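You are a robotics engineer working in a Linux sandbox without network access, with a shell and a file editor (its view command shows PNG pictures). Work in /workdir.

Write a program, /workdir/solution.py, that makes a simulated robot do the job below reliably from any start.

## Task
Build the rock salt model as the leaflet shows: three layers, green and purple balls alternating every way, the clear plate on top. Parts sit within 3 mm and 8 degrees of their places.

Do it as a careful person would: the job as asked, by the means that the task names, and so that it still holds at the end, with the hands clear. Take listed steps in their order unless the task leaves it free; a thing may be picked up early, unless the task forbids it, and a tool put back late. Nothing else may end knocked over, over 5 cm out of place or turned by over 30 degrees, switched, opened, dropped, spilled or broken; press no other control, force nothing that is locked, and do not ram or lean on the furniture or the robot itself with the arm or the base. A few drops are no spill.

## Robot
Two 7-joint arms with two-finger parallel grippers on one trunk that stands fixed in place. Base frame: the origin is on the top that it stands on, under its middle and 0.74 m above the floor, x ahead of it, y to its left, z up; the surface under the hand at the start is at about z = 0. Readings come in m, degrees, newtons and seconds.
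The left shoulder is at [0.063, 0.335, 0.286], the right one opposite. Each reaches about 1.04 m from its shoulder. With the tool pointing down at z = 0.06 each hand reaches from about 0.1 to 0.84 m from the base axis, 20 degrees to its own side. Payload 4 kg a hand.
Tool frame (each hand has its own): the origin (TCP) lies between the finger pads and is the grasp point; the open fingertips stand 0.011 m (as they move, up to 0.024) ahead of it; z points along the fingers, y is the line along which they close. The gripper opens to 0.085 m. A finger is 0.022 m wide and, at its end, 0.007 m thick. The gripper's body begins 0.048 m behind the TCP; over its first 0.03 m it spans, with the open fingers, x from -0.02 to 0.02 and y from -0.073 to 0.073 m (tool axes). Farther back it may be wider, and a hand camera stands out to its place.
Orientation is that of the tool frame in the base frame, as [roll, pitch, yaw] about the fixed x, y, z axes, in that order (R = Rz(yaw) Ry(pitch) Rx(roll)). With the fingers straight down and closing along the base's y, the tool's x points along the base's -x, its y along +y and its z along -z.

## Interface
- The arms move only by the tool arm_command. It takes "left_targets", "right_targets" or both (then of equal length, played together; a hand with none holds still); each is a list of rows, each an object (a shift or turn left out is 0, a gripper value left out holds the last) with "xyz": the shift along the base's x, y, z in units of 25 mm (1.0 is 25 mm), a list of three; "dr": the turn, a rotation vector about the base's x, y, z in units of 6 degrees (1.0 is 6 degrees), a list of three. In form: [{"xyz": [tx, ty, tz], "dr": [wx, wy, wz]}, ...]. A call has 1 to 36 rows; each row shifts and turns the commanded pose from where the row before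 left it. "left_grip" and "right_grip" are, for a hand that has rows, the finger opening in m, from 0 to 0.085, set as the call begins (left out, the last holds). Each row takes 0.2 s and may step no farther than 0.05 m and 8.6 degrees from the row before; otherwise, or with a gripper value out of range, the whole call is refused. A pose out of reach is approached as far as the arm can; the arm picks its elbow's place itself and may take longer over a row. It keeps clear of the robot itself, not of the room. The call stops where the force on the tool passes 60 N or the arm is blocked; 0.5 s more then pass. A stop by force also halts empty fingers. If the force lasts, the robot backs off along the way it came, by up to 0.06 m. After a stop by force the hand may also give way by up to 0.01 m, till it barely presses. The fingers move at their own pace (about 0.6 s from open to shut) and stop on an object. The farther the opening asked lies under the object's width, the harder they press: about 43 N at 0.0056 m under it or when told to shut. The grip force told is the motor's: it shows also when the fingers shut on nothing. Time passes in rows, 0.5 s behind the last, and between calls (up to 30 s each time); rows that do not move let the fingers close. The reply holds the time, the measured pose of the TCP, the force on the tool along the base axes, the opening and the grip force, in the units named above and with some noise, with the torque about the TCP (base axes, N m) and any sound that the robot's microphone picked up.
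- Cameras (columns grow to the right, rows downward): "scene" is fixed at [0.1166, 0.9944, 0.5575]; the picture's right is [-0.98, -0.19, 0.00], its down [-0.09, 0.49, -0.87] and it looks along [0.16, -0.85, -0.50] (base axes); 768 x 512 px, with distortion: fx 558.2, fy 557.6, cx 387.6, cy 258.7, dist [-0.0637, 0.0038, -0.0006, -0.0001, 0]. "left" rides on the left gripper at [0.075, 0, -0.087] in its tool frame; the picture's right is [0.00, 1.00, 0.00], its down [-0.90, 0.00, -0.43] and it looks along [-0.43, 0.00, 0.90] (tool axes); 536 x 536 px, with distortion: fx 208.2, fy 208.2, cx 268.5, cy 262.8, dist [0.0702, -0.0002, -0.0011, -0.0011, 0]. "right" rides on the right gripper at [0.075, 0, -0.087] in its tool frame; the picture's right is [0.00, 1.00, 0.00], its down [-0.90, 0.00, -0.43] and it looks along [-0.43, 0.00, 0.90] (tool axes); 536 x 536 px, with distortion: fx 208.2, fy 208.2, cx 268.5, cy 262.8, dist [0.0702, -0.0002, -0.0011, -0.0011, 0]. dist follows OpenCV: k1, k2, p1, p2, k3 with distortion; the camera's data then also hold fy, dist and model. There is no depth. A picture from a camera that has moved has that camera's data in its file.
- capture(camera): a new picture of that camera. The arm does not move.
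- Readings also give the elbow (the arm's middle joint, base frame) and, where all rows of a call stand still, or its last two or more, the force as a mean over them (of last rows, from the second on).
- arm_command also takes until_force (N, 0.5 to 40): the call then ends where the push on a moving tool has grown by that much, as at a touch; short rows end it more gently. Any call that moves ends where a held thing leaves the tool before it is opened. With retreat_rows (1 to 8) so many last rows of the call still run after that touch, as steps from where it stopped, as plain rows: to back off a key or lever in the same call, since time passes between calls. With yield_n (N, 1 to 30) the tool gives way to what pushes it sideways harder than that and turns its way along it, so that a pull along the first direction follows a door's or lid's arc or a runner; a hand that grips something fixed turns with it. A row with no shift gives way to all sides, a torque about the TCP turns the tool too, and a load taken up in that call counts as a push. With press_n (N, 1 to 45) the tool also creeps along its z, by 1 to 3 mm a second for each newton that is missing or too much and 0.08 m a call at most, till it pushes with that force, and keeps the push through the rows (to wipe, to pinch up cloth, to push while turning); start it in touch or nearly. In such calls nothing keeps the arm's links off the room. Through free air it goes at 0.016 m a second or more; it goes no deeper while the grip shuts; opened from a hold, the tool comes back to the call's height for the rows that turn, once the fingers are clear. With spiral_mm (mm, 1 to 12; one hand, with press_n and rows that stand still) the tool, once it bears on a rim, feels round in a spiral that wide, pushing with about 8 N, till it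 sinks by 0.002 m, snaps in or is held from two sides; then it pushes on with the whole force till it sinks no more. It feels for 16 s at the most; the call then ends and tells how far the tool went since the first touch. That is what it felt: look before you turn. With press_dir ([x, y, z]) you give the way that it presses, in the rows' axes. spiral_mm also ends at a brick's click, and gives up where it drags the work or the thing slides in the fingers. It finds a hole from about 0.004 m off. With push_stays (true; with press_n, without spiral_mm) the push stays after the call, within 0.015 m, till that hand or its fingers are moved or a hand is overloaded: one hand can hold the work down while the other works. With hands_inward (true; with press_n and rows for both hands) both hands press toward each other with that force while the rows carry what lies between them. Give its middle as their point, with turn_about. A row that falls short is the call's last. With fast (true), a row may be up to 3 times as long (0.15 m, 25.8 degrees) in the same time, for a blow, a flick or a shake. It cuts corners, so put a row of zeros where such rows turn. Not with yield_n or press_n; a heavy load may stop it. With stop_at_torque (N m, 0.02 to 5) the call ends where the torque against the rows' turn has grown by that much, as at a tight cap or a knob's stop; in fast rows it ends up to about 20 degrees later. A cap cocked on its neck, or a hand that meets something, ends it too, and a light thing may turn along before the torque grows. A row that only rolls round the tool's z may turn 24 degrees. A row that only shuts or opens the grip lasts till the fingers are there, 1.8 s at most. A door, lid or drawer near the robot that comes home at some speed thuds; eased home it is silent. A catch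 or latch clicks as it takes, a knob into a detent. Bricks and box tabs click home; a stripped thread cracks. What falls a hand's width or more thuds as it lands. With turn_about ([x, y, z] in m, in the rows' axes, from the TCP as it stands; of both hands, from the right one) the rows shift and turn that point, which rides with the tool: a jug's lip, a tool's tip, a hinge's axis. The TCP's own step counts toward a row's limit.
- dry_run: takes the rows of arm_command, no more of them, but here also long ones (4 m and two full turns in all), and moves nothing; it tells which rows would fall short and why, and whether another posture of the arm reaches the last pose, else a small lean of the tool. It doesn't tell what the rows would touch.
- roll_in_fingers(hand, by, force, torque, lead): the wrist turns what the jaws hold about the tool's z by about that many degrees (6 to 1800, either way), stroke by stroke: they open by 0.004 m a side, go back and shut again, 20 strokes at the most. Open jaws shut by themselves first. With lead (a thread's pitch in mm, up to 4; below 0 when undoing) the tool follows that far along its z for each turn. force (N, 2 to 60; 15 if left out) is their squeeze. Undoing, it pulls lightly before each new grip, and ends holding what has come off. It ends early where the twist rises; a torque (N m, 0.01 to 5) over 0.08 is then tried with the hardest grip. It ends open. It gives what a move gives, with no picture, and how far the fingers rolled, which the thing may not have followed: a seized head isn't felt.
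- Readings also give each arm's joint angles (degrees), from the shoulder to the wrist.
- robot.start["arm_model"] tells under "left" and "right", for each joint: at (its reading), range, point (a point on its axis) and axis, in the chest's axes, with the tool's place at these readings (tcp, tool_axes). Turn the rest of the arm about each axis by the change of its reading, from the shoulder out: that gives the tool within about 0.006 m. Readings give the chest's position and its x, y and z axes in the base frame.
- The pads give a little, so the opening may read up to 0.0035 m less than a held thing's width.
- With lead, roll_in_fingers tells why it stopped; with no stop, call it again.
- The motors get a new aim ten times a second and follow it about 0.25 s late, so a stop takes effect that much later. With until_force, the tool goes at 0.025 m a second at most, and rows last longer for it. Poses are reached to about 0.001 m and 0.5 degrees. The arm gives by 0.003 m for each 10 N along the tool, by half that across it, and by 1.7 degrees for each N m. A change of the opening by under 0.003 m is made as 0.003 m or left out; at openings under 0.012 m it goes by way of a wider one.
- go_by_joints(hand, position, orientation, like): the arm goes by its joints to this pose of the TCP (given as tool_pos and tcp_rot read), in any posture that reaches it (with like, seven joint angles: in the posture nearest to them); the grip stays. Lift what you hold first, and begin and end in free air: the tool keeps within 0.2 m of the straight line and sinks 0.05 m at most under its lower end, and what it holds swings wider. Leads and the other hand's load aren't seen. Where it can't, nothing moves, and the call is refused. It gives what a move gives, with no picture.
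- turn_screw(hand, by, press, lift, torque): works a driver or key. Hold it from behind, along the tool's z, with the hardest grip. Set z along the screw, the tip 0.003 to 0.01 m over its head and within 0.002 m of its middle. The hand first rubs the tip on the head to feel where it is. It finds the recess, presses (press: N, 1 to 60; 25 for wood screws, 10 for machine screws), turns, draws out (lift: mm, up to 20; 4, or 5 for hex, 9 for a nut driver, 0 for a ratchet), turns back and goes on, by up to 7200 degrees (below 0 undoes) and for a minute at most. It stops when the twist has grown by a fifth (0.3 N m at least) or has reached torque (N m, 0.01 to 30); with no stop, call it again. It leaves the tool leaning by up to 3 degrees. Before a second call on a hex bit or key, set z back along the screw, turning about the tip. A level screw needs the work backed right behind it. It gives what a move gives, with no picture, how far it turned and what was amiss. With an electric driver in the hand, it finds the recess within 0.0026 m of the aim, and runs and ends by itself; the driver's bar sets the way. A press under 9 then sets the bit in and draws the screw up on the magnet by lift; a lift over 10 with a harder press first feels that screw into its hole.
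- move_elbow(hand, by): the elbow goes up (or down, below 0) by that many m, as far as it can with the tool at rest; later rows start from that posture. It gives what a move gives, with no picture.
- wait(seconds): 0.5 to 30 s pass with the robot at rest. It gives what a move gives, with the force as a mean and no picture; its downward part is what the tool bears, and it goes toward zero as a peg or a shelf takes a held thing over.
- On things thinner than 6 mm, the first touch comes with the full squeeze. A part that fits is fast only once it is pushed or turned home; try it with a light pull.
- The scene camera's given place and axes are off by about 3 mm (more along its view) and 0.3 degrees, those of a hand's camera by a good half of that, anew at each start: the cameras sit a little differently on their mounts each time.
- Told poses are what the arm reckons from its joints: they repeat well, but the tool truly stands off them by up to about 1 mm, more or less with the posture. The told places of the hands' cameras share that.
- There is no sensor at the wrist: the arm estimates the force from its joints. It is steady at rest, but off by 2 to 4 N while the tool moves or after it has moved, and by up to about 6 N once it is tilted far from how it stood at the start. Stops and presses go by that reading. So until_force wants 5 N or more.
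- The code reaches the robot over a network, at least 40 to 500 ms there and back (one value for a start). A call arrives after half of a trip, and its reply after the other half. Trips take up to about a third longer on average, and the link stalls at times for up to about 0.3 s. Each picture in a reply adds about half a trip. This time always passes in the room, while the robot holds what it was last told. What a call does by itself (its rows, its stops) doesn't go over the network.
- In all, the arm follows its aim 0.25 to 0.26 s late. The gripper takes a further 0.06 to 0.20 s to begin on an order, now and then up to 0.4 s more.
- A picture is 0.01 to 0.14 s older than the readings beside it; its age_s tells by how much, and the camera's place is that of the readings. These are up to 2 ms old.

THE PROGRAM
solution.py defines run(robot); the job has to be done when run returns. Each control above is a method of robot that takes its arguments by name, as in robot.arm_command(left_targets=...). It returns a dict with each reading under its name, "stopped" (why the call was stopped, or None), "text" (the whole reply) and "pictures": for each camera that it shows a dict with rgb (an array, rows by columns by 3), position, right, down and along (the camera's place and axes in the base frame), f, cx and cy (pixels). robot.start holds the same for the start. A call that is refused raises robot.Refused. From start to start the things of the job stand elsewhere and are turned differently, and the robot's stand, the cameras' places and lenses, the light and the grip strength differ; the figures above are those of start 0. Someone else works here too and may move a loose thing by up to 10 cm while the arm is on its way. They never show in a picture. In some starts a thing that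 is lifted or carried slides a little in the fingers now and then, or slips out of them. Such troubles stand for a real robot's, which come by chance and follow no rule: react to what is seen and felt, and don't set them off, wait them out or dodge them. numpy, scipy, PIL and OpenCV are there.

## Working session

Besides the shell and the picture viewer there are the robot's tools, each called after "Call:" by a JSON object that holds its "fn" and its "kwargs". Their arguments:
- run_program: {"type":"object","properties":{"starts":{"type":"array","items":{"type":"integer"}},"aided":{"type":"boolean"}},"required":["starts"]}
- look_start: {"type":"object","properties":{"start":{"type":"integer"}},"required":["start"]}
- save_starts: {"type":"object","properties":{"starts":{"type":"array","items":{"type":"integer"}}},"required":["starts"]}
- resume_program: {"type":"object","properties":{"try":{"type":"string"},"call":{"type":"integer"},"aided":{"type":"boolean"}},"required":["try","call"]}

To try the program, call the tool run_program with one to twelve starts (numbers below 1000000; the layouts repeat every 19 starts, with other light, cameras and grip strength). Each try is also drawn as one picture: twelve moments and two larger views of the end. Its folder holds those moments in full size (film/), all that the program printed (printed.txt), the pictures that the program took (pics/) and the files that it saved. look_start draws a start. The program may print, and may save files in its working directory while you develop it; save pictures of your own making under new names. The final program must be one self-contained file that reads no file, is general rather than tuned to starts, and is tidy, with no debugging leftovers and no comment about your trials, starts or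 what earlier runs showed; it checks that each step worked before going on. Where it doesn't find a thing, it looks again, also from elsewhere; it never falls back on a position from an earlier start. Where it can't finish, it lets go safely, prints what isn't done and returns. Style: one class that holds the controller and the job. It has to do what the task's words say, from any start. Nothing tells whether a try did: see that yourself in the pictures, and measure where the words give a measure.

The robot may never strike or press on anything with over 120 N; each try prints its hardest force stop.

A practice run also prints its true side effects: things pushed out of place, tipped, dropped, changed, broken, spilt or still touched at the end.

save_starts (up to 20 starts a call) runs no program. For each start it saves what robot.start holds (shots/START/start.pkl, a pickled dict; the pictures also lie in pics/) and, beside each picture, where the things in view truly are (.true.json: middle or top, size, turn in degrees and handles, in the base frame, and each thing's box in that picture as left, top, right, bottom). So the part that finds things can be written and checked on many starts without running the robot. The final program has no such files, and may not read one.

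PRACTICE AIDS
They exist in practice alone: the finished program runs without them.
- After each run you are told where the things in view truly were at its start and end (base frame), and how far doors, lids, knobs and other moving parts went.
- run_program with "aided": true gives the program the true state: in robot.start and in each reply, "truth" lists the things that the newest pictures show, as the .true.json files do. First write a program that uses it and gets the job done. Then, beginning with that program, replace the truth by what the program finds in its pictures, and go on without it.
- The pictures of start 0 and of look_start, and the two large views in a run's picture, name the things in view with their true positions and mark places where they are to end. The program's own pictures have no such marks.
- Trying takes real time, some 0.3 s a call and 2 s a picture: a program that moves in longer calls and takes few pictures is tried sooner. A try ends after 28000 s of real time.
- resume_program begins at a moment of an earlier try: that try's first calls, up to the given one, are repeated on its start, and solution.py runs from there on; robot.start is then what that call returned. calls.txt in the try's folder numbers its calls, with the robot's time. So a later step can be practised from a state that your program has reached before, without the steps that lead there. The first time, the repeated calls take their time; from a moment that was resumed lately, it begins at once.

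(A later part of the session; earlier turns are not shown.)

```bash
cd /workdir && wc -l src/*.py && cat build.sh && cat dev/pl.sh && cat src/a_head.py
```

```text
  246 src/a_head.py
  298 src/b_vision.py
  263 src/c_fits.py
  150 src/d_space.py
  689 src/f_job.py
 1646 total
#!/bin/sh
cd /workdir; cat src/[a-z]_*.py > solution.py; [ "$1" = d ] && cat dev/debug.py >> solution.py; python -m pyflakes solution.py 2>/dev/null; python -c "import ast;ast.parse(open('solution.py').read())"; wc -l solution.py
#!/bin/sh
grep "^PICK\|^measure\|^hold\|^plan_\|^held\|GIVE\|FAIL\|^SAY\|^PDROP\|^PLATE\|MISS\|    {kind=plate" runs/$1/log.txt | sed 's/ J \[.*de / de /; s/kind=//g; s/rough=False //' | cut -c1-${2:-190}
"""Builds the rock salt model: twelve balls threaded on four rods, layer by layer, then the top plate.

Lengths are in metres and angles in degrees. A tool pose is [x, y, z, heading, lean, roll]: heading
is the bearing of the side that carries the camera, and lean tips the tool so that the camera rises.
"""
from contextlib import suppress
from itertools import product
from types import SimpleNamespace as Bag

import cv2
import numpy as np
from scipy.spatial.transform import Rotation

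HANDS = ("left", "right")
OTHER = dict(zip(HANDS, reversed(HANDS)))
SIDE = {"left": 1.0, "right": -1.0}
UP = np.array([0.0, 0.0, 1.0])
FLIP = np.diag([1.0, -1.0, -1.0])

# The kit.
COLOURS = ("green", "purple")
RADIUS = {"green": 0.016, "purple": 0.011, "plate": 0.0105}  # where each part is gripped
SLEEVE_HALF, SLEEVE_RADIUS, BORE_RADIUS = 0.022, 0.0055, 0.0036
BASE_HALF, BASE_TOP, DOT_RADIUS = 0.0642, 0.020, 0.0141
PITCH, ROD_TOP, ROD_RADIUS, LAYERS = 0.044, 0.166, 0.0025, 3
PLATE_HALF, PLATE_THICK, HOLE_RADIUS = 0.0342, 0.004, 0.0026
KNOB_MIDDLE, KNOB_TOP, PLATE_SEAT = 0.02, 0.027, BASE_TOP + LAYERS * PITCH
BOARD_HALF, BOARD_TOP, PEG_TOP = np.array([0.085, 0.055]), 0.012, 0.028
PEGS = np.array([[x, y, 0.0] for x in (-0.056, 0.0, 0.056) for y in (-0.03, 0.03)])
LEAFLET_HALF, LEAFLET_DEPTH, LEAFLET_TOP = 0.21, 0.193, 0.265

# The robot's stand, as capsules (start, end, radius).
STAND = (((0, 0, 0), (0, 0, 0.07), 0.055), ((0, 0, 0.05), (0.045, 0, 0.05), 0.038), ((-0.035, 0, 0.1), (-0.135, 0, 0.7), 0.03))

# Parts of the table, as (x, y) of two corners, and the wall that it stands against.
AREA = np.array([[-0.04, -0.68], [0.7, 0.68]])  # what is searched
AHEAD = np.array([[0.3, -0.68], [0.8, 0.68]])  # where the leaflet stands
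INLAND = np.array([[0.18, -0.36], [0.45, 0.46]])  # where parts may be put down, well away from the edges
WALL = 0.7

RIM_POINTS = 64  # places at which a ball's outline is sought
GRAZING = 0.25  # sine of the angle under which the plate's outline no longer shows
EVIDENT = 0.15  # by how much pictures must favour a count of balls for it to be trusted

# The hands.
CAMERA_PLACE = np.array([0.075, 0.0, -0.087])
WIDE = 0.085
TRANSIT, HIGH = 0.23, 0.32  # TCP heights that clear the rods, and everything
GAP, SQUEEZE = 0.011, 0.007  # opening beyond a part's width, and grip under it
HOVER = 0.065  # length of the slow approach to a part
TOUCH = 7.0  # newtons that end a careful move
LOWEST = 0.124  # TCP height at which the palm still clears a rod's tip
PARK = (0.39, 0.56, 0.34, 35.0)
# Places (x, y, z, heading) from which the left hand looks the table over; the right one mirrors them.
TOURS = (((0.30, 0.47, 0.33, 110.0), (0.33, 0.27, 0.33, 0.0), (0.28, 0.10, 0.33, -100.0)),
         ((0.26, 0.54, 0.33, 170.0), (0.42, 0.40, 0.33, 40.0), (0.42, 0.12, 0.33, -20.0), (0.22, 0.12, 0.33, -165.0)))

PATIENCE = 20  # rounds without progress after which the job is given up

# Ways to grip: the tool's lean, and how far the fingertips reach past the grip point (with a cost).
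LEANS = (0, -10, 10, -20, 20, -28, 28, -36, 36, -44, 44)
DEPTHS = {0.012: 0.0, 0.0085: 0.15, 0.0055: 0.4}
# What a grip costs, by the lean at which the tool will then hold the part upright. A slight lean
# goes straight to the rods, a greater one needs a second grip, and beyond that it takes a third.
UPRIGHT_COSTS = {-50: 4.5, -44: 1.8, -20: 1.2, -10: 0.9, 0: 0.0, 10: 0.9, 20: 1.2, 44: 1.8, 64: 2.1, 71: 2.5, 74: 4.5}
# An overturned plate is gripped by two edges. It need only be stood steeply, as it then falls flat by itself.
RIGHTING_COSTS, STEEPEST = {-122: 4.5, -114: 2.0, 0: 1.0, 136: 2.0, 144: 4.5}, 70
# A ball that lies hard by something is gripped roughly, from any side, and first moved into the open.
ROUGH_SPAN, ROUGH_COST, ROUGH_SHIFTS = 2 * SLEEVE_HALF + 0.001, 5.0, (0.0, -0.004, 0.004)
# Where a part is sought between the fingers, from where it was last seen (tool frame).
SLIDES = np.array([[0, 0, 0], [0, 0, 7], [0, 0, 14], [0, 0, -7], [-7, 0, 0], [7, 0, 0]]) / 1000
# Offsets (towards the camera, sideways) at which a part is offered to the rods, one try after another.
NUDGES = ((0, 0), (0, 0), (0.003, 0), (-0.003, 0), (0, 0.003), (0, -0.003))


# ---------------------------------------------------------------- geometry

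def unit(v):
    return v / np.maximum(np.linalg.norm(v, axis=-1, keepdims=True), 1e-12)


def dot(a, b):
    return np.sum(a * b, axis=-1)


def wrap(angle, period=360.0):
    return (angle + period / 2) % period - period / 2


def bearing(v):
    return np.degrees(np.arctan2(v[..., 1], v[..., 0]))


def level(angle):
    """The horizontal unit vector of that bearing."""
    a = np.radians(angle)
    return np.stack([np.cos(a), np.sin(a), np.zeros_like(a)], -1)


def spin(angle):
    """The rotation about the vertical by that angle."""
    return np.stack(np.broadcast_arrays(level(angle), level(angle + 90.0), UP), -1)


def turn_by(vector):
    """The rotation about a vector by its length."""
    return Rotation.from_rotvec(vector, degrees=True).as_matrix()


def at_height(point, z):
    return np.array([point[0], point[1], z])


def apart(a, b):
    """The horizontal distance between two points."""
    return np.linalg.norm((a - b)[..., :2], axis=-1)


def angle_between(a, b):
    return np.degrees(np.arccos(np.clip(dot(unit(a), unit(b)), -1, 1)))


def across(axis):
    """Two unit vectors square to the axis and to each other."""
    first = unit(np.cross(axis, [0.53, 0.61, 0.59]))
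    return first, np.cross(axis, first)


def ring(axis, count):
    """Unit vectors all round the axis."""
    first, second = across(axis)
    a = np.linspace(0, 2 * np.pi, count, endpoint=False)[:, None]
    return first[..., None, :] * np.cos(a) + second[..., None, :] * np.sin(a)


def make_pose(point, heading, lean=0.0, roll=0.0):
    return np.array([*point, heading, lean, roll], float)


def shifted(pose, shift):
    return pose + np.concatenate([shift, np.zeros_like(shift)], -1)


def raised(pose, z):
    """The pose, lifted to that height if it is lower."""
    return np.maximum(pose, [-np.inf, -np.inf, z, -np.inf, -np.inf, -np.inf])


def drawn_back(pose, length):
    return shifted(pose, -length * tool_axes(pose)[..., 2])


def tool_axes(pose):
    turns = Rotation.from_euler("ZXY", (pose[..., [3, 5, 4]] * [1, 1, -1]).reshape(-1, 3), degrees=True)
    return turns.as_matrix().reshape(*pose.shape[:-1], 3, 3) @ FLIP


def pose_of(point, axes):
    angles = Rotation.from_matrix(axes @ FLIP).as_euler("ZXY", degrees=True)
    return np.concatenate([point, angles[..., [0, 2, 1]] * [1, -1, 1]], -1)


def near(a, b, distance, angle):
    """Whether two poses lie within that distance and that angle of each other."""
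    turn = Rotation.from_matrix(tool_axes(a).T @ tool_axes(b)).magnitude()
    return np.linalg.norm(a[:3] - b[:3]) <= distance and np.degrees(turn) <= angle


def read_pose(state, hand):
    axes = Rotation.from_euler("xyz", state[hand + "_tcp_rot"], degrees=True).as_matrix()
    return pose_of(np.array(state[hand + "_tool_pos"]), axes)


def reading_bias(state, hand):
    """The small shift that brings a hand's readings into line with the told places of its camera."""
    pose = read_pose(state, hand)
    return np.clip(state["pictures"][hand]["position"] - pose[:3] - tool_axes(pose) @ CAMERA_PLACE, -0.002, 0.002)


def line(a, b, step=0.035, turn=7.0):
    """Poses from a to b, no more than a row apart."""
    count = max(np.linalg.norm(b[:3] - a[:3]) / step, np.linalg.norm(b[3:] - a[3:]) / turn, 1)
    return np.linspace(a, b, int(np.ceil(count)) + 1)


def part_axes(axis, beside):
    """Axes whose third is the given one, and whose second is as near as can be to beside."""
    first = unit(np.cross(beside, axis))
    return np.column_stack([first, np.cross(axis, first), axis])


def held_axes(axis):
    """A held ball's axes in the tool frame, with that end of its sleeve up which is easier to turn up."""
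    return part_axes(axis * np.sign(dot(axis, [0.2, 0.0, -1.0])), [0.0, -1.0, 0.0])


def overturned(part):
    return part.kind == "plate" and part.axes[2, 2] < 0.3


def grip_point(part):
    height = PLATE_THICK / 2 if overturned(part) else KNOB_MIDDLE if part.kind == "plate" else 0.0
    return part.centre + part.axes[:, 2] * height


def grip_width(part):
    return 2 * (PLATE_HALF if overturned(part) else RADIUS[part.kind])


def rod_feet(base):
    """Where the rods stand. Rods 0 and 2 have the green dots."""
    return base.centre + level(base.yaw + 45.0 + 90.0 * np.arange(4)) * PITCH / np.sqrt(2)


def seat(base, rod, layer):
    return at_height(rod_feet(base)[rod], BASE_TOP + PITCH * (layer + 0.5))


def colour_at(rod, layer):
    return COLOURS[(rod + layer) % 2]


def fingertip(width):
    """How far the fingertips stand ahead of the TCP at that opening."""
    return min(np.sqrt(0.057 ** 2 - (width / 2 - 0.005) ** 2) - 0.032, 0.0243)


def gripper_spheres(width):
    """Spheres (x, y, z, radius) in the tool frame that fill the hand at that opening, fingers first."""
    h, tip = width / 2, fingertip(width)
    half = [(x, h + 0.0035, tip - z, 0.0036) for x in (-0.0075, 0, 0.0075) for z in (0.003, 0.01, 0.017, 0.024)]
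    half += [(x, h + y, tip - z, r) for x in (-0.005, 0.005) for y, z, r in ((0.006, 0.022, 0.005), (0.008, 0.031, 0.008))]
    half += [(x, h + y, tip - z, 0.011) for x in (-0.004, 0.004) for y, z in ((0.011, 0.041), (0.022, 0.051))]
    for t in np.linspace(0, 1, 6):
        y, z = np.array([h + 0.008, tip - 0.045]) * (1 - t) + np.array([0.013, -0.077]) * t
        half += [(x, y, z, 0.0075) for x in (-0.012, 0.012)]
    for t in (0.3, 0.65, 1.0):
        y, z = np.array([h + 0.022, tip - 0.051]) * (1 - t) + np.array([0.057, -0.07 - 0.3 * h]) * t
        half.append((0.0, y, z, 0.014))
    half += [(0.0, 0.028, -0.083, 0.024), (0.062, 0.024, -0.165, 0.028)]
    half += [(-0.046, 0.006, z, 0.013) for z in (-0.092, -0.11)]
    half = np.array(half)
    middle = [(0, 0, -0.072, 0.022), (0, 0, -0.108, 0.04), (0.048, 0, -0.112, 0.018), (0.079, 0, -0.096, 0.025)]
    middle += [(0, 0, -z, 0.05) for z in (0.15, 0.19, 0.23, 0.27, 0.31)]
    return np.vstack([np.stack([half, half * [1, -1, 1, 1]], 1).reshape(-1, 4), middle])
```

```bash
cd /workdir && sed -n 1,420p src/f_job.py
```

```text
# ---------------------------------------------------------------- the controller and the job

class RockSaltBuilder:
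    """Works with one hand at a time, and keeps a model of the table that each picture brings up to date."""

    def __init__(self, robot):
        self.robot, self.state = robot, robot.start
        self.arms = {hand: arm_geometry(robot.start, hand) for hand in HANDS}
        self.biases = {hand: reading_bias(robot.start, hand) for hand in HANDS}
        self.mounts = {}
        self.hand = None
        self.held = None  # the part in the hand, in the tool frame
        self.leaflet = self.base = None
        self.boards, self.loose, self.setbacks = [], [], []
        self.stacks, self.capped = np.zeros(4, int), False
        self.unsure = True  # whether the whole table wants looking over

    # ------------------------------------------------------------ the job

    def run(self):
        try:
            for hand in sorted(HANDS, key=lambda hand: -abs(self.pose(hand)[1])):
                self.take_over(hand)
            self.build()
            self.park()
        except self.robot.Refused as refusal:
            print("The robot refused a move:", refusal)
        if self.capped:
            print("The model is built.")
        else:
            print(f"Not done: {self.stacks.sum()} of the {4 * LAYERS} balls are on the rods, and the top plate is not.")

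    def build(self):
        idle = 0  # rounds since a part last went on the rods
        while not self.capped and idle < PATIENCE:
            placed = self.stacks.sum()
            if self.unsure:
                self.survey(TOURS[idle % len(TOURS)])
            plan = best_plan(self.plan_grasp(part) for part in self.loose if part.kind in self.wanted())
            if not plan:
                self.unsure, idle = True, idle + 2
            elif self.pick(plan):
                self.install()
                self.put_down()
            idle = 0 if self.stacks.sum() > placed else idle + 1

    def open_rods(self, kind):
        """The rods on which the layer being built still lacks a ball of that colour."""
        layer = self.stacks.min()
        return [rod for rod in range(4) if self.stacks[rod] == layer < LAYERS and colour_at(rod, layer) == kind]

    def wanted(self):
        return [] if self.capped else [colour for colour in COLOURS if self.open_rods(colour)] or ["plate"]

    def pick(self, plan):
        """Takes a part up, measuring it anew from above, from close by and from between the fingers."""
        part = plan.part
        self.take_over(plan.hand)
        if not self.travel(raised(drawn_back(plan.pose, HOVER), TRANSIT), grip=plan.span + GAP):
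            return self.give_way(plan)
        view = self.look()
        self.take_stock([view], around(part.centre, 0.2))
        views = [view.whole]
        if not any(other is part for other in self.loose) or not self.measure(part, views):
            self.forget(part)
            return False
        fresh = self.plan_grasp(part, like=plan)
        first_sight, part.checked = not part.checked, True
        if first_sight and (not fresh or fresh.cost > plan.cost + 0.5):
            return False
        if not (fresh and self.go(drawn_back(fresh.pose, HOVER), still=2)):
            return self.give_way(plan)
        plan = fresh
        views.append(self.look().whole)
        fresh = self.measure(part, views) and self.plan_grasp(part, like=plan)
        if not (fresh and self.go(drawn_back(fresh.pose, HOVER)) and self.ease_to(fresh.pose)):
            return self.give_way(plan)
        aim = grip_point(part)
        views.append(self.look().whole)
        if not self.measure(part, views) or np.linalg.norm(grip_point(part) - aim) > 0.006:
            return self.give_way(plan)
        self.align(shifted(fresh.pose, grip_point(part) - aim))
        self.grasp(part, plan.span)
        if self.holding() and self.go(shifted(self.pose(), 0.02 * UP), step=0.01):
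            self.go(raised(self.pose(), TRANSIT))
        return self.holding() or self.give_way(plan)

    def install(self):
        """Lowers the part in the hand over its rod or rods, lets it go, and sees that it sits."""
        plan, misses = None, 0
        for _ in range(2 * len(NUDGES)):
            plan = self.held and (plan and self.plan_install(like=plan) or self.plan_install())
            if not plan or misses == len(NUDGES) or not self.travel(plan.over):
                return
            view = self.look()
            self.measure_held(view)
            if not (self.locate_base([view], around(self.base.centre, 0.2)) or self.search_base()):
                self.unsure = True
                return
            plan = self.holding() and self.plan_install(like=plan)
            if not plan or not near(plan.over, self.pose(), 0.004, 4.0):
                continue
            nudge = spin(plan.over[3]) @ [*NUDGES[misses], 0.0]
            self.align(shifted(plan.over, nudge))
            if self.thread(plan, nudge):
                self.release()
                return self.confirm(plan)
            misses += 1
            self.unsure = self.unsure or misses == len(NUDGES)

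    def thread(self, plan, nudge):
        """Lowers the part gently; if it does not go over the rod, takes it back up."""
        start = self.pose()
        down = self.go(shifted(plan.pose, nudge), step=0.004, careful=True)
        for _ in range(2):
            if not down and self.holding() and self.pose()[2] < plan.over[2] - 0.026:
                down = self.go(make_pose(at_height(self.pose(), plan.pose[2]), *plan.pose[3:]), step=0.003, careful=True)
        if not self.held or not self.holding():
            return True
        if down or self.pose()[2] < plan.pose[2] + (0.002 if plan.rod is None else 0.02):
            base = fit_base(self.look(), self.base, self.stacks)
            if base and apart(base.centre, self.base.centre) < 0.006:
                self.base = base
                return True
        self.go(raised(self.pose(), start[2]), step=0.01)
        return False

    def confirm(self, plan):
        """Looks at the model from a little aside to see whether the part just released is on it."""
        above = raised(self.pose(), TRANSIT)
        self.go(shifted(self.pose(), 0.03 * UP), step=0.01)
        asides = np.array([[shifted(above, level(above[3]) * step)] for step in (0.08, 0.05, 0.0)])
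        best, _ = cheapest(self.arms[self.hand], asides, np.array([0.0, 0.3, 0.9]), gripper_spheres(WIDE), self.solids())
        self.go(above)
        self.go(above if best is None else asides[best, 0], grip=WIDE, still=2)
        view = self.look()
        if plan.rod is None:
            seated = self.capped = self.shows_plate(view)
        else:
            more = self.stacks + (np.arange(4) == plan.rod)
            base = fit_base(view, self.base, more) or self.base
            evidence = shows_more(view, base, self.stacks, plan.rod)
            seated, self.stacks = evidence > EVIDENT, more if evidence > 0 else self.stacks
        self.unsure = self.unsure or not seated
        print(f"{plan.kind}: {'in place' if seated else 'not seen in place'}")

    def put_down(self):
        """Stands what is still in the hand on a free spot, from where it can be taken from straight above."""
        for _ in range(6):
            plan = self.held and self.plan_put_down()
            if not plan:
                break
            if self.travel(raised(plan.pose, TRANSIT)):
                view = self.look()
                self.measure_held(view)
                self.take_stock([view], around(plan.spot, 0.2))
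                fresh = self.plan_put_down(like=plan)
                if fresh and self.lower(fresh.pose):
                    self.loose.append(self.carried())
                    self.unsure = self.unsure or self.held.kind == "plate"
                    self.release()
                    return self.withdraw()
            self.setbacks.append(Bag(point=plan.spot, within=0.08, pose=plan.pose, hand=self.hand))
            self.go(raised(self.pose(), TRANSIT))
        if self.holding():
            self.let_go()

    def let_go(self):
        """Lowers the part in the hand till it touches something, and leaves it there."""
        self.travel(self.station(*TOURS[0][0]))
        self.lower(make_pose(at_height(self.pose(), 0.03), self.pose()[3]))
        self.release()
        self.withdraw()
        self.unsure = True

    def lower(self, pose):
        """Brings the part straight down to that pose; tells whether nothing was in its way."""
        if (self.go(raised(pose, TRANSIT)) and self.go(shifted(pose, 0.07 * UP), still=1)
                and self.ease_to(shifted(pose, 0.008 * UP))):
            self.go(pose, step=0.002, careful=True)
        return self.holding() and near(self.pose(), pose, 0.005, 3.0)

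    def give_way(self, plan):
        """Backs off from a grasp that went wrong, and makes the same grasp less attractive."""
        self.setbacks.append(Bag(point=plan.part.centre, within=0.02, pose=plan.pose, hand=plan.hand))
        self.withdraw()
        return False

    def forget(self, part):
        self.loose = [other for other in self.loose if other is not part]

    # ------------------------------------------------------------ plans

    def solids(self, hand=None, without=None):
        """What that hand has to keep clear of."""
        hand = hand or self.hand
        far_shoulder = self.arms[OTHER[hand]].shoulder
        capsules = self.robot_capsules(hand) + [(far_shoulder, far_shoulder, 0.11)]
        slabs = [(board, BOARD_HALF, BOARD_TOP) for board in self.boards]
        for board in self.boards:
            capsules += [(peg, peg + PEG_TOP * UP, 0.003) for peg in board.centre + PEGS @ spin(board.yaw).T]
        if self.base:
            slabs.append((self.base, BASE_HALF + 0.001, BASE_TOP))
            for rod, foot in enumerate(rod_feet(self.base)):
                capsules.append((foot, foot + (ROD_TOP - ROD_RADIUS) * UP, ROD_RADIUS))
                for layer in range(self.stacks[rod]):
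                    centre = seat(self.base, rod, layer)
                    capsules.append((centre, centre, RADIUS[colour_at(rod, layer)]))
        for part in self.loose:
            if part is not without:
                capsules += part_capsules(part)
            elif part.kind == "plate" and not overturned(part):
                slabs.append((Bag(centre=part.centre, yaw=bearing(part.axes[:, 0])), PLATE_HALF, PLATE_THICK - 0.002))
        return Bag(capsules=capsules, slabs=slabs, leaflet=self.leaflet)

    def robot_capsules(self, hand):
        """The stand, the shoulders, and the other arm as it is parked while that hand works."""
        capsules = [(np.array(start), np.array(end), radius) for start, end, radius in STAND]
        for arm in self.arms.values():
            capsules += [(at_height(arm.shoulder, 0.0), arm.shoulder, 0.055), (arm.shoulder, arm.shoulder, 0.072)]
        idle = OTHER[hand]
        parked = self.station(*PARK, idle)
        limb = posture(self.arms[idle], parked)
        elbow = np.array(self.state[idle + "_elbow"]) if near(self.pose(idle), parked, 0.02, 10.0) else limb.elbow
        joints = [self.arms[idle].shoulder, elbow, limb.wrist, parked[:3]]
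        return capsules + [(a, b, 0.07) for a, b in zip(joints, joints[1:])]

    def reluctance(self, hand, points, poses):
        """The cost of trying again where, and how, it went wrong before."""
        cost = 0.0
        for setback in self.setbacks:
            same_heading = np.abs(wrap(poses[:, 3] - setback.pose[3])) < 25
            same_lean = np.abs(poses[:, 4] - setback.pose[4]) < 5
            weight = 0.1 + (hand == setback.hand) * (0.15 + same_heading * (0.3 + 0.3 * same_lean))
            cost = cost + weight * (apart(points, setback.point) < setback.within)
        return cost

    def plan_grasp(self, part, like=None):
        """The best hand and pose to grip a part with; given an earlier plan, the best that resembles it."""
        if like:
            return self.plan_grip(part, like.hand, like.rough, like.pose)
        plan = best_plan(self.plan_grip(part, hand, False) for hand in HANDS)
        if part.kind == "plate" or plan and plan.cost < ROUGH_COST:
            return plan
        return best_plan([plan, *(self.plan_grip(part, hand, True) for hand in HANDS)])

    def plan_grip(self, part, hand, rough, like=None):
        poses, costs = grasps(part, rough, like)
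        if not len(poses):
            return None
        hovers = drawn_back(poses, HOVER)
        routes = np.stack([poses, drawn_back(poses, HOVER / 3), hovers, raised(hovers, 0.16), raised(hovers, TRANSIT),
                           shifted(poses, 0.02 * UP), shifted(poses, 0.07 * UP), raised(poses, TRANSIT)], 1)
        point, here, arm = grip_point(part), self.pose(hand), self.arms[hand]
        costs += self.reluctance(hand, point, poses) + np.abs(wrap(poses[:, 3] - here[3])) / 900
        costs += 0.3 * apart(point, here[:3]) + 0.3 * (hand != self.hand) + (apart(self.base.centre, arm.shoulder) > 0.68)
        span = ROUGH_SPAN if rough else grip_width(part)
        best, cost = cheapest(arm, routes, costs, gripper_spheres(span + GAP), self.solids(hand, without=part))
        return None if best is None else Bag(part=part, hand=hand, rough=rough, span=span, pose=poses[best], cost=cost)

    def placing(self, points, axes):
        """Tool poses that bring the part in the hand to those points with those axes."""
        turns = axes @ self.held.axes.T
        return pose_of(points - turns @ self.held.centre, turns)

    def plan_install(self, like=None):
        kind, base = self.held.kind, self.base
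        if angle_between(self.held.axes[:, 2], -UP) > 15:
            return None
        if kind == "plate":
            options = [(None, turn, at_height(base.centre, PLATE_SEAT + 0.0003), 0.0) for turn in range(0, 360, 90)]
        else:
            low = LOWEST - self.held.centre[2]
            options = [(rod, turn, np.maximum(seat(base, rod, self.stacks[rod]) + 0.001 * UP, [-1, -1, low]),
                        0.5 * abs(wrap(turn - 45 - 90 * rod)) / 180) for rod in self.open_rods(kind) for turn in range(0, 360, 15)]
        options = [option for option in options if not like or option[:2] == (like.rod, like.turn)]
        if not options:
            return None
        rods, turns, points, costs = zip(*options)
        poses = self.placing(np.array(points), spin(base.yaw + np.array(turns)))
        rise = ROD_TOP + 0.015 + (0.0 if kind == "plate" else SLEEVE_HALF) - np.array(points)[:, 2:]
        routes = np.stack([shifted(poses, k * rise * UP) for k in (0, 0.3, 0.6, 1)], 1)
        best, _ = cheapest(self.arms[self.hand], routes, np.array(costs), self.open_hand(), self.solids())
        return None if best is None else Bag(kind=kind, rod=rods[best], turn=turns[best], pose=poses[best], over=routes[best, -1])

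    def plan_put_down(self, like=None):
        kind, solids = self.held.kind, self.solids()
        spots = np.array([like.spot] if like else list(product(*(np.arange(*ends, 0.03) for ends in INLAND.T), [0.0])))
        room = distances(spots + 0.012 * UP, solids) - (0.06 if kind == "plate" else 0.035)
        reach = np.array([apart(spots, arm.shoulder) for arm in self.arms.values()])
        usable = (room > 0) & (reach.min(0) > 0.18) & (np.abs(reach - 0.45) < 0.18).any(0)
        tilts = np.linspace(-STEEPEST, STEEPEST, 15) if self.held.by_edges else [0.0]
        rests = [(turn_by([0.0, tilt, 0.0]), 0.02 * abs(tilt)) for tilt in tilts] + [(self.held.taken @ self.held.axes, 3.0)]
        options = [(spot, yaw, k, cost + 12 * max(0.035 - free, 0)) for spot, free in zip(spots[usable], room[usable])
                   for yaw in ([like.yaw] if like else np.arange(0.0, 360.0, 20.0))
                   for k, (_, cost) in enumerate(rests) if not like or k == like.rest]
        if not options:
            return None
        spots, yaws, ways, costs = map(np.array, zip(*options))
        heights = np.array([resting_height(kind, axes) - 0.0005 for axes, _ in rests])
        poses = self.placing(spots + heights[ways, None] * UP, spin(yaws) @ np.array([axes for axes, _ in rests])[ways])
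        away = drawn_back(poses, 0.04)
        routes = np.stack([poses, shifted(poses, 0.03 * UP), shifted(poses, 0.09 * UP), raised(poses, TRANSIT),
                           away, raised(away, TRANSIT)], 1)
        here = self.pose()
        costs = np.where(np.abs(poses[:, 4] - 12) < 64, costs, np.inf) + self.reluctance(self.hand, spots, poses)
        costs += 0.5 * apart(spots, here[:3]) + np.abs(wrap(poses[:, 3] - here[3])) / 900
        best, _ = cheapest(self.arms[self.hand], routes, costs, self.open_hand(), solids)
        return None if best is None else Bag(spot=spots[best], yaw=yaws[best], rest=ways[best], pose=poses[best])

    def plan_travel(self, goal, heights=(HIGH,)):
        """The shortest way to a pose high over the table that the arm can follow without touching anything."""
        arm, here, solids = self.arms[self.hand], self.pose(), self.solids()
        twist = self.joints()[6] * arm.twist_sign
        carried = np.vstack([gripper_spheres(self.width()), *([part_spheres(self.held)] if self.held else [])])
        best = None, np.inf
        for z in heights:
            for turns in (-360, 0, 360):
                end = make_pose(goal[:3], here[3] + wrap(goal[3] - here[3]) + turns, *goal[4:])
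                a, b = raised(here, z), raised(end, z)
                ascent = [line(here, a)[:-1]] if a[2] > here[2] else []
                descent = [line(b, end)[1:]] if b[2] > end[2] else []
                for middle in (line(a, b), swing(arm, a, b)):
                    path = np.vstack([*ascent, middle, *descent])
                    limb = posture(arm, path)
                    if abs(np.unwrap(limb.twist[::-1], period=360)[-1] - twist) > 180:
                        continue
                    centres, radii = limb_spheres(arm, path, carried)
                    gaps, slack = (distances(centres, solids) - radii).min(1), ease(limb)
                    cost = (len(path) + 2e4 * max(min(0.012, gaps[0], gaps[-1]) - gaps.min(), 0)
                            + 5 * max(min(0, slack[0], slack[-1]) - slack.min(), 0))
                    if cost < best[1]:
                        best = path, cost
        return best[0]

    # ------------------------------------------------------------ seeing

    def look(self):
        """A picture from the hand at work, in which the robot, the leaflet and the held part count as unseen."""
        picture = self.robot.capture(camera=self.hand)["pictures"][self.hand]
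        whole = mounted(make_view(picture, self.pose(), self.width()), self.mounts.get(self.hand, np.zeros(6)))
        held = [(a, b, radius + 0.003) for a, b, radius in part_capsules(self.carried())] if self.held else []
        view = hiding(whole, self.robot_capsules(self.hand) + held)
        view.hand, view.whole = self.hand, whole
        if self.leaflet:
            paint(view, view.clear, leaflet_face(self.leaflet), 0)
        return view

    def survey(self, tour):
        """Looks the whole table over with both hands, and builds the model of it anew."""
        views = []
        for hand in self.hands():
            self.take_over(hand)
            for station in tour:
                self.travel(self.station(*station), grip=WIDE)
                views.append(self.look())
        leaflet = spot_leaflet([hiding(view.whole, self.robot_capsules(view.hand)) for view in views])
        self.leaflet = max(filter(None, [leaflet, self.leaflet]), key=lambda found: found.score, default=None)
        for view in views if self.leaflet else ():
            paint(view, view.clear, leaflet_face(self.leaflet), 0)
        self.loose = []
        if not (self.take_stock(views, AREA) and self.leaflet):
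            self.loose = []
            return
        nearest = min(HANDS, key=lambda hand: apart(self.base.centre, self.arms[hand].shoulder))
        for hand in self.hands():
            if hand not in self.mounts:
                self.take_over(hand)
                self.calibrate([view for view in views if view.hand == hand])
            elif hand == nearest:
                self.take_over(hand)
                self.inspect()
        if self.wanted() == ["plate"] and not any(part.kind == "plate" for part in self.loose):
            self.loose += filter(None, [find_fallen_plate(views)])
        self.unsure = False

    def circle(self, aside=0.0):
        """Pictures of the base from three sides, with the hand that far out from over its middle."""
        shoulder, views = self.arms[self.hand].shoulder, []
        azimuth, reach = bearing(self.base.centre - shoulder), apart(self.base.centre, shoulder)
        above = at_height(shoulder + level(azimuth) * np.clip(reach, 0.25, 0.62 - aside), TRANSIT)
        for heading in azimuth + SIDE[self.hand] * np.array([-120.0, 0.0, 120.0]):
            self.travel(make_pose(above + aside * level(heading), heading))
            views.append(self.look())
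        return views

    def calibrate(self, views):
        """Finds how the camera sits on the hand, from pictures of the base taken from several sides."""
        for _ in range(2):
            views += self.circle()
            self.locate_base(views[-1:], around(self.base.centre, 0.2))
            bases = [fit_base(view, self.base, self.stacks) for view in views]
            agreeing = [view for view, base in zip(views, bases) if base and apart(base.centre, self.base.centre) < 0.012]
            if len(agreeing) >= 4:
                self.mounts[self.hand] = fit_mount(agreeing, self.base, self.stacks).x[3:]
                return

    def inspect(self):
        """Sees what is on the rods: a part that slipped from the fingers may have fallen into place."""
        views = self.circle(0.08)
        if self.locate_base(views, around(self.base.centre, 0.2)):
            self.capped = self.stacks.min() == LAYERS and sum(map(self.shows_plate, views)) >= 2
            if not self.capped:
                self.recount(views)

    def recount(self, views):
        """Counts one ball more or fewer on any rod, where the pictures clearly ask for it."""
        for rod, change in product(range(4), (1, -1)):
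            other = self.stacks + change * (np.arange(4) == rod)
            if 0 <= other[rod] <= LAYERS:
                fewer = np.minimum(self.stacks, other)
                if change * np.mean([shows_more(view, self.base, fewer, rod) for view in views]) > EVIDENT:
                    self.stacks = other

    def locate_base(self, views, area):
        """Measures the base where it was, or else seeks it in that area; tells whether it was seen."""
        def guesses():
            yield from [self.base] if self.base else []
```

```bash
cd /workdir && sed -n 420,689p src/f_job.py
```

```text
            yield from [self.base] if self.base else []
            for place in spot_bases(views, area):
                yaw = self.base.yaw if self.base else place.yaw
                for turn in sorted(wrap(place.yaw - yaw + 90.0 * np.arange(4)), key=abs)[:2]:
                    yield Bag(centre=place.centre, yaw=yaw + turn)

        for guess in guesses():
            for view in sorted(views, key=lambda view: -np.mean([exposure(view, foot) for foot in rod_feet(guess)]))[:2]:
                base = fit_base(view, guess, self.stacks)
                if base:
                    self.base = base
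                    self.loose = [part for part in self.loose if part.fallen or apart(rod_feet(base), part.centre).min() > 0.015]
                    return True
        return False

    def search_base(self):
        """Looks for the base from higher up, towards several sides."""
        here = self.pose()
        azimuth = bearing(here[:3] - self.arms[self.hand].shoulder)
        for turn in (0.0, 120.0, -120.0):
            self.travel(make_pose(at_height(here, HIGH), azimuth + turn))
            if self.locate_base([self.look()], AREA):
                return True
        return False

    def take_stock(self, views, area):
        """Brings the model up to date inside that area; tells whether the base was seen."""
        def best_view(point):
            return max(views, key=lambda view: exposure(view, point))

        base_seen = self.locate_base(views, area)
        for place in spot_boards(views, area):
            others = [board for board in self.boards if apart(board.centre, place.centre) > 0.105]
            board = fit_board(best_view(place.centre), place)
            if board or len(others) == len(self.boards):
                self.boards = others + [board or place]
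        if self.base:
            rods = [(foot + BASE_TOP * UP, foot + top * UP, radius) for foot in rod_feet(self.base)
                    for top, radius in ((BASE_TOP, DOT_RADIUS + 0.004), (ROD_TOP, 0.005))]
            views = [hiding(view, rods + stack_capsules(self.base, self.stacks)) for view in views]
        for kind in RADIUS:
            places = spot_plates(views, area) if kind == "plate" else spot_balls(views, kind, area)
            for part in [part for part in self.loose if part.kind == kind]:
                view = best_view(part.centre)
                seen_at = on_ray(view, part.centre, PLATE_THICK if kind == "plate" else SLEEVE_HALF)
                others = [place for place in places if apart(place.centre, seen_at) > 0.01]
                inside = (np.abs(part.centre[:2] - area.mean(0)) < np.ptp(area, axis=0) / 2 - 0.04).all()
                in_sight = inside and exposure(view, part.centre) > 0.7
                if len(others) == len(places) and in_sight and not self.measure(part, [view]):
                    self.forget(part)
                places = others
            for place in places:
                z = self.support(place.centre) if kind == "plate" else SLEEVE_HALF
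                part = Bag(kind=kind, centre=at_height(place.centre, z), axes=spin(place.yaw), checked=False, fallen=False)
                if self.measure(part, [best_view(part.centre)]):
                    self.note(part)
        return base_seen

    def note(self, part):
        """Adds a loose part to the model, or brings it up to date if it is known already."""
        for known in self.loose:
            if known.kind == part.kind and apart(known.centre, part.centre) < 0.018:
                known.centre, known.axes = part.centre, part.axes
                return
        self.loose.append(part)

    def support(self, point):
        """The height of the surface under a point."""
        return max([top for slab, half, top in self.solids().slabs
                    if (np.abs((point - slab.centre) @ spin(slab.yaw))[:2] < half).all()], default=0.0)

    def measure(self, part, views):
        """Places a loose part by pictures, of which the last is the closest; tells whether it is there."""
        return self.measure_plate(part, views) if part.kind == "plate" else self.measure_ball(part, views)

    def measure_plate(self, part, views):
        if part.fallen:
            square_on = [view for view in views if abs(facing(view, part)) > GRAZING] or views
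            fit = fit_plate(square_on, part.centre, part.axes, [0.003, 0.003, 0.002, 2, 2, 4], (7, 4, 2))
        else:
            fit = fit_plate(views[-1:], part.centre, part.axes, [0.005, 0.005, 1e-5, 0.01, 0.01, 8], (7, 4, 2))
        if fit.share < 0.5 or fit.count < 30 or not (part.fallen or shows_knob(views[-1], fit.centre, fit.axes)):
            return False
        part.centre, part.axes = fit.centre, fit.axes
        return True

    def measure_ball(self, part, views):
        view = views[-1]
        fit = fit_sphere([view], part.kind, part.centre, [0.008] * 3, (7, 3))
        if fit.share < 0.5 or fit.count < 10:
            return False
        axis = fit_axis(view, part.kind, fit.centre, UP)
        if axis[2] > 0.8:
            axis = UP
        axes = part_axes(axis, level(bearing(axis) + 90.0))
        height = resting_height(part.kind, axes)
        z = fit_sphere(views, part.kind, fit.centre, [0.008] * 3, (4, 2), axis).centre[2]

        def doubt(centre):
            return ((centre[2] - z) / 0.006) ** 2 + 4 * (abs(self.support(centre) + height - centre[2]) > 0.001)

        centre = min((on_ray(view, fit.centre, floor + height) for floor in (0.0, BOARD_TOP, BASE_TOP)), key=doubt)
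        part.centre, part.axes = fit_sphere(views[-2:], part.kind, centre, [0.003, 0.003, 1e-5], (2,), axis).centre, axes
        return True

    def measure_held(self, view):
        """Sees whether the part has slid or turned between the fingers."""
        part, pose = self.held, self.pose()
        axes = tool_axes(pose).T
        view = Bag(**{**vars(view.whole), "origin": axes @ (view.origin - pose[:3]), "axes": axes @ view.axes})
        fit = fit_held(Bag(**vars(view)), part)
        if fit and part.kind == "plate":
            part.centre, part.axes = fit.centre, fit.axes
        elif fit:
            part.centre = fit.centre
            part.axes = held_axes(fit_axis(view, part.kind, fit.centre, part.axes[:, 2]))

    def shows_plate(self, view):
        seat_centre = at_height(self.base.centre, PLATE_SEAT)
        fit = fit_plate([view], seat_centre, spin(self.base.yaw), [0.002, 0.002, 0.002, 2, 2, 2], (6, 3, 2))
        return bool(fit.share > 0.35 and np.linalg.norm(fit.centre - seat_centre) < 0.006)

    # ------------------------------------------------------------ moving

    def pose(self, hand=None):
        hand = hand or self.hand
        return shifted(read_pose(self.state, hand), self.biases[hand])

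    def width(self):
        return self.state[self.hand + "_width"]

    def joints(self):
        return self.state[self.hand + "_joint angles"]

    def hands(self):
        """Both hands, the one at work first."""
        return self.hand, OTHER[self.hand]

    def station(self, x, y, z, heading, hand=None):
        side = SIDE[hand or self.hand]
        return make_pose([x, y * side, z], heading * side)

    def follow(self, path, grip=None, still=0, careful=False):
        """Plays a path, then that many rows at rest; tells whether the hand got to its end."""
        turns = Rotation.from_matrix(tool_axes(path))
        shifts, spins = np.diff(path[:, :3], axis=0) / 0.025, (turns[1:] * turns[:-1].inv()).as_rotvec(degrees=True) / 6
        rows = [{"xyz": shift.tolist(), "dr": turn.tolist()} for shift, turn in zip(shifts, spins)]
        rows += [{"xyz": [0.0, 0.0, 0.0]}] * still
        options = {"until_force": TOUCH} if careful else {}
        if grip is not None:
            options[self.hand + "_grip"] = float(grip)
        for first in range(0, len(rows), 36):
            self.state = self.robot.arm_command(**{self.hand + "_targets": rows[first:first + 36]}, **options)
            if self.state["stopped"] or not near(self.pose(), path[min(first + 36, len(path) - 1)], 0.01, 5.0):
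                return False
        return True

    def go(self, goal, step=0.035, **options):
        here = self.pose()
        return self.follow(line(here, make_pose(goal[:3], here[3] + wrap(goal[3] - here[3]), *goal[4:]), step), **options)

    def align(self, goal):
        """Takes out what is left between the measured pose and the goal."""
        for tolerance in (0.0006, 0.001):
            if not near(self.pose(), goal, tolerance, 0.7):
                self.go(goal, still=1)

    def ease_to(self, goal):
        """Moves slowly, stopping at a touch. The force reading is noisy, so a first such stop is tried once more."""
        for _ in range(2):
            if self.go(goal, step=0.005, still=1, careful=True) or near(self.pose(), goal, 0.002, 2.0):
                return True
            if "blocked" in (self.state["stopped"] or ""):
                break
        return False

    def travel(self, goal, grip=None):
        """Takes the hand over the table to a pose; tells whether it got there, with room left in its joints."""
        loaded = bool(self.held)
        for heights in (0.0, 0.27, HIGH), (0.27, HIGH), (HIGH,):
            self.unwind()
            arrived = self.follow(self.plan_travel(goal, heights if self.leaflet and self.base else (HIGH,)), grip=grip, still=2)
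            if loaded and not self.holding():
                return False
            if arrived and abs(self.joints()[0]) < 135:
                if abs(goal[4]) > 15:
                    self.lift_elbow()
                return True
            if not arrived and self.pose()[2] > ROD_TOP + 0.02:
                homeward = level(bearing(self.station(*PARK) - self.pose()))
                self.go(shifted(self.pose(), 0.04 * homeward))
        return False

    def lift_elbow(self):
        """The elbow drifts to the side as the arm moves, where with a leaning tool it would hang low over the table."""
        self.state = self.robot.move_elbow(hand=self.hand, by=0.3)

    def unwind(self):
        """Turns a wound-up shoulder back, at the reach where its first and third joints lie in line."""
        if abs(self.joints()[0]) < 125 and abs(self.joints()[2]) < 80:
            return
        arm = self.arms[self.hand]
        upper, fore, tool = arm.links
        reach = np.sqrt(fore ** 2 - (arm.shoulder[2] + upper - HIGH - tool) ** 2)
        self.follow(self.plan_travel(make_pose(at_height(arm.shoulder + reach * level(0.0), HIGH), self.pose()[3])))
        self.lift_elbow()
        with suppress(self.robot.Refused):
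            self.state = self.robot.go_by_joints(hand=self.hand, position=self.state[self.hand + "_tool_pos"],
                                                 orientation=self.state[self.hand + "_tcp_rot"], like=[0, 0, 0, *self.joints()[3:]])

    def withdraw(self):
        """Takes the open hand back the way it came, and up."""
        if self.pose()[2] < TRANSIT - 0.03:
            self.go(drawn_back(self.pose(), 0.04), step=0.012)
        self.go(raised(self.pose(), TRANSIT))

    def park(self):
        self.travel(self.station(*PARK), grip=None if self.held else WIDE)

    def take_over(self, hand):
        """Makes that hand the one at work, with the other out of its way."""
        if self.hand not in (None, hand):
            self.park()
        self.hand = hand

        self.follow(np.array([self.pose()] * 2), grip=opening, still=3)

    def release(self):
        if self.held:
            self.set_grip(self.held.span + GAP)
        self.held = None

    def grasp(self, part, span):
        """Shuts the fingers on a part, which is at most that wide between them and then rides with the tool."""
        self.set_grip(grip_width(part) - SQUEEZE)
        self.forget(part)
        pose = self.pose()
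        axes = tool_axes(pose)
        _, beside, axis = part.axes.T @ axes
        self.held = Bag(kind=part.kind, width=grip_width(part), span=span, by_edges=overturned(part), taken=axes,
                        centre=(part.centre - pose[:3]) @ axes * [1, 0, 1], axes=held_axes(axis))
        if part.kind == "plate":
            self.held.axes = part_axes(unit(axis * [1, 0, 1]), [0.0, -1.0, 0.0] if self.held.by_edges else beside)

    def open_hand(self):
        """The hand's spheres as it lets the held part go."""
        return gripper_spheres(self.held.span + GAP)

    def carried(self):
        """The part in the hand, in the base frame."""
        pose = self.pose()
        axes = tool_axes(pose)
        return Bag(kind=self.held.kind, centre=pose[:3] + axes @ self.held.centre, axes=axes @ self.held.axes,
                   checked=False, fallen=False)

    def holding(self):
        """Whether the part is still between the fingers; if it is gone, the table wants looking over."""
        if not self.held:
            return False
        fits = self.held.width - 0.005 < self.width() < self.held.span + 0.003
        if not fits or "left the" in (self.state["stopped"] or ""):
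            print(f"{self.held.kind}: not held")
            self.release()
            self.unsure = True
        return bool(self.held)


def run(robot):
    RockSaltBuilder(robot).run()
```

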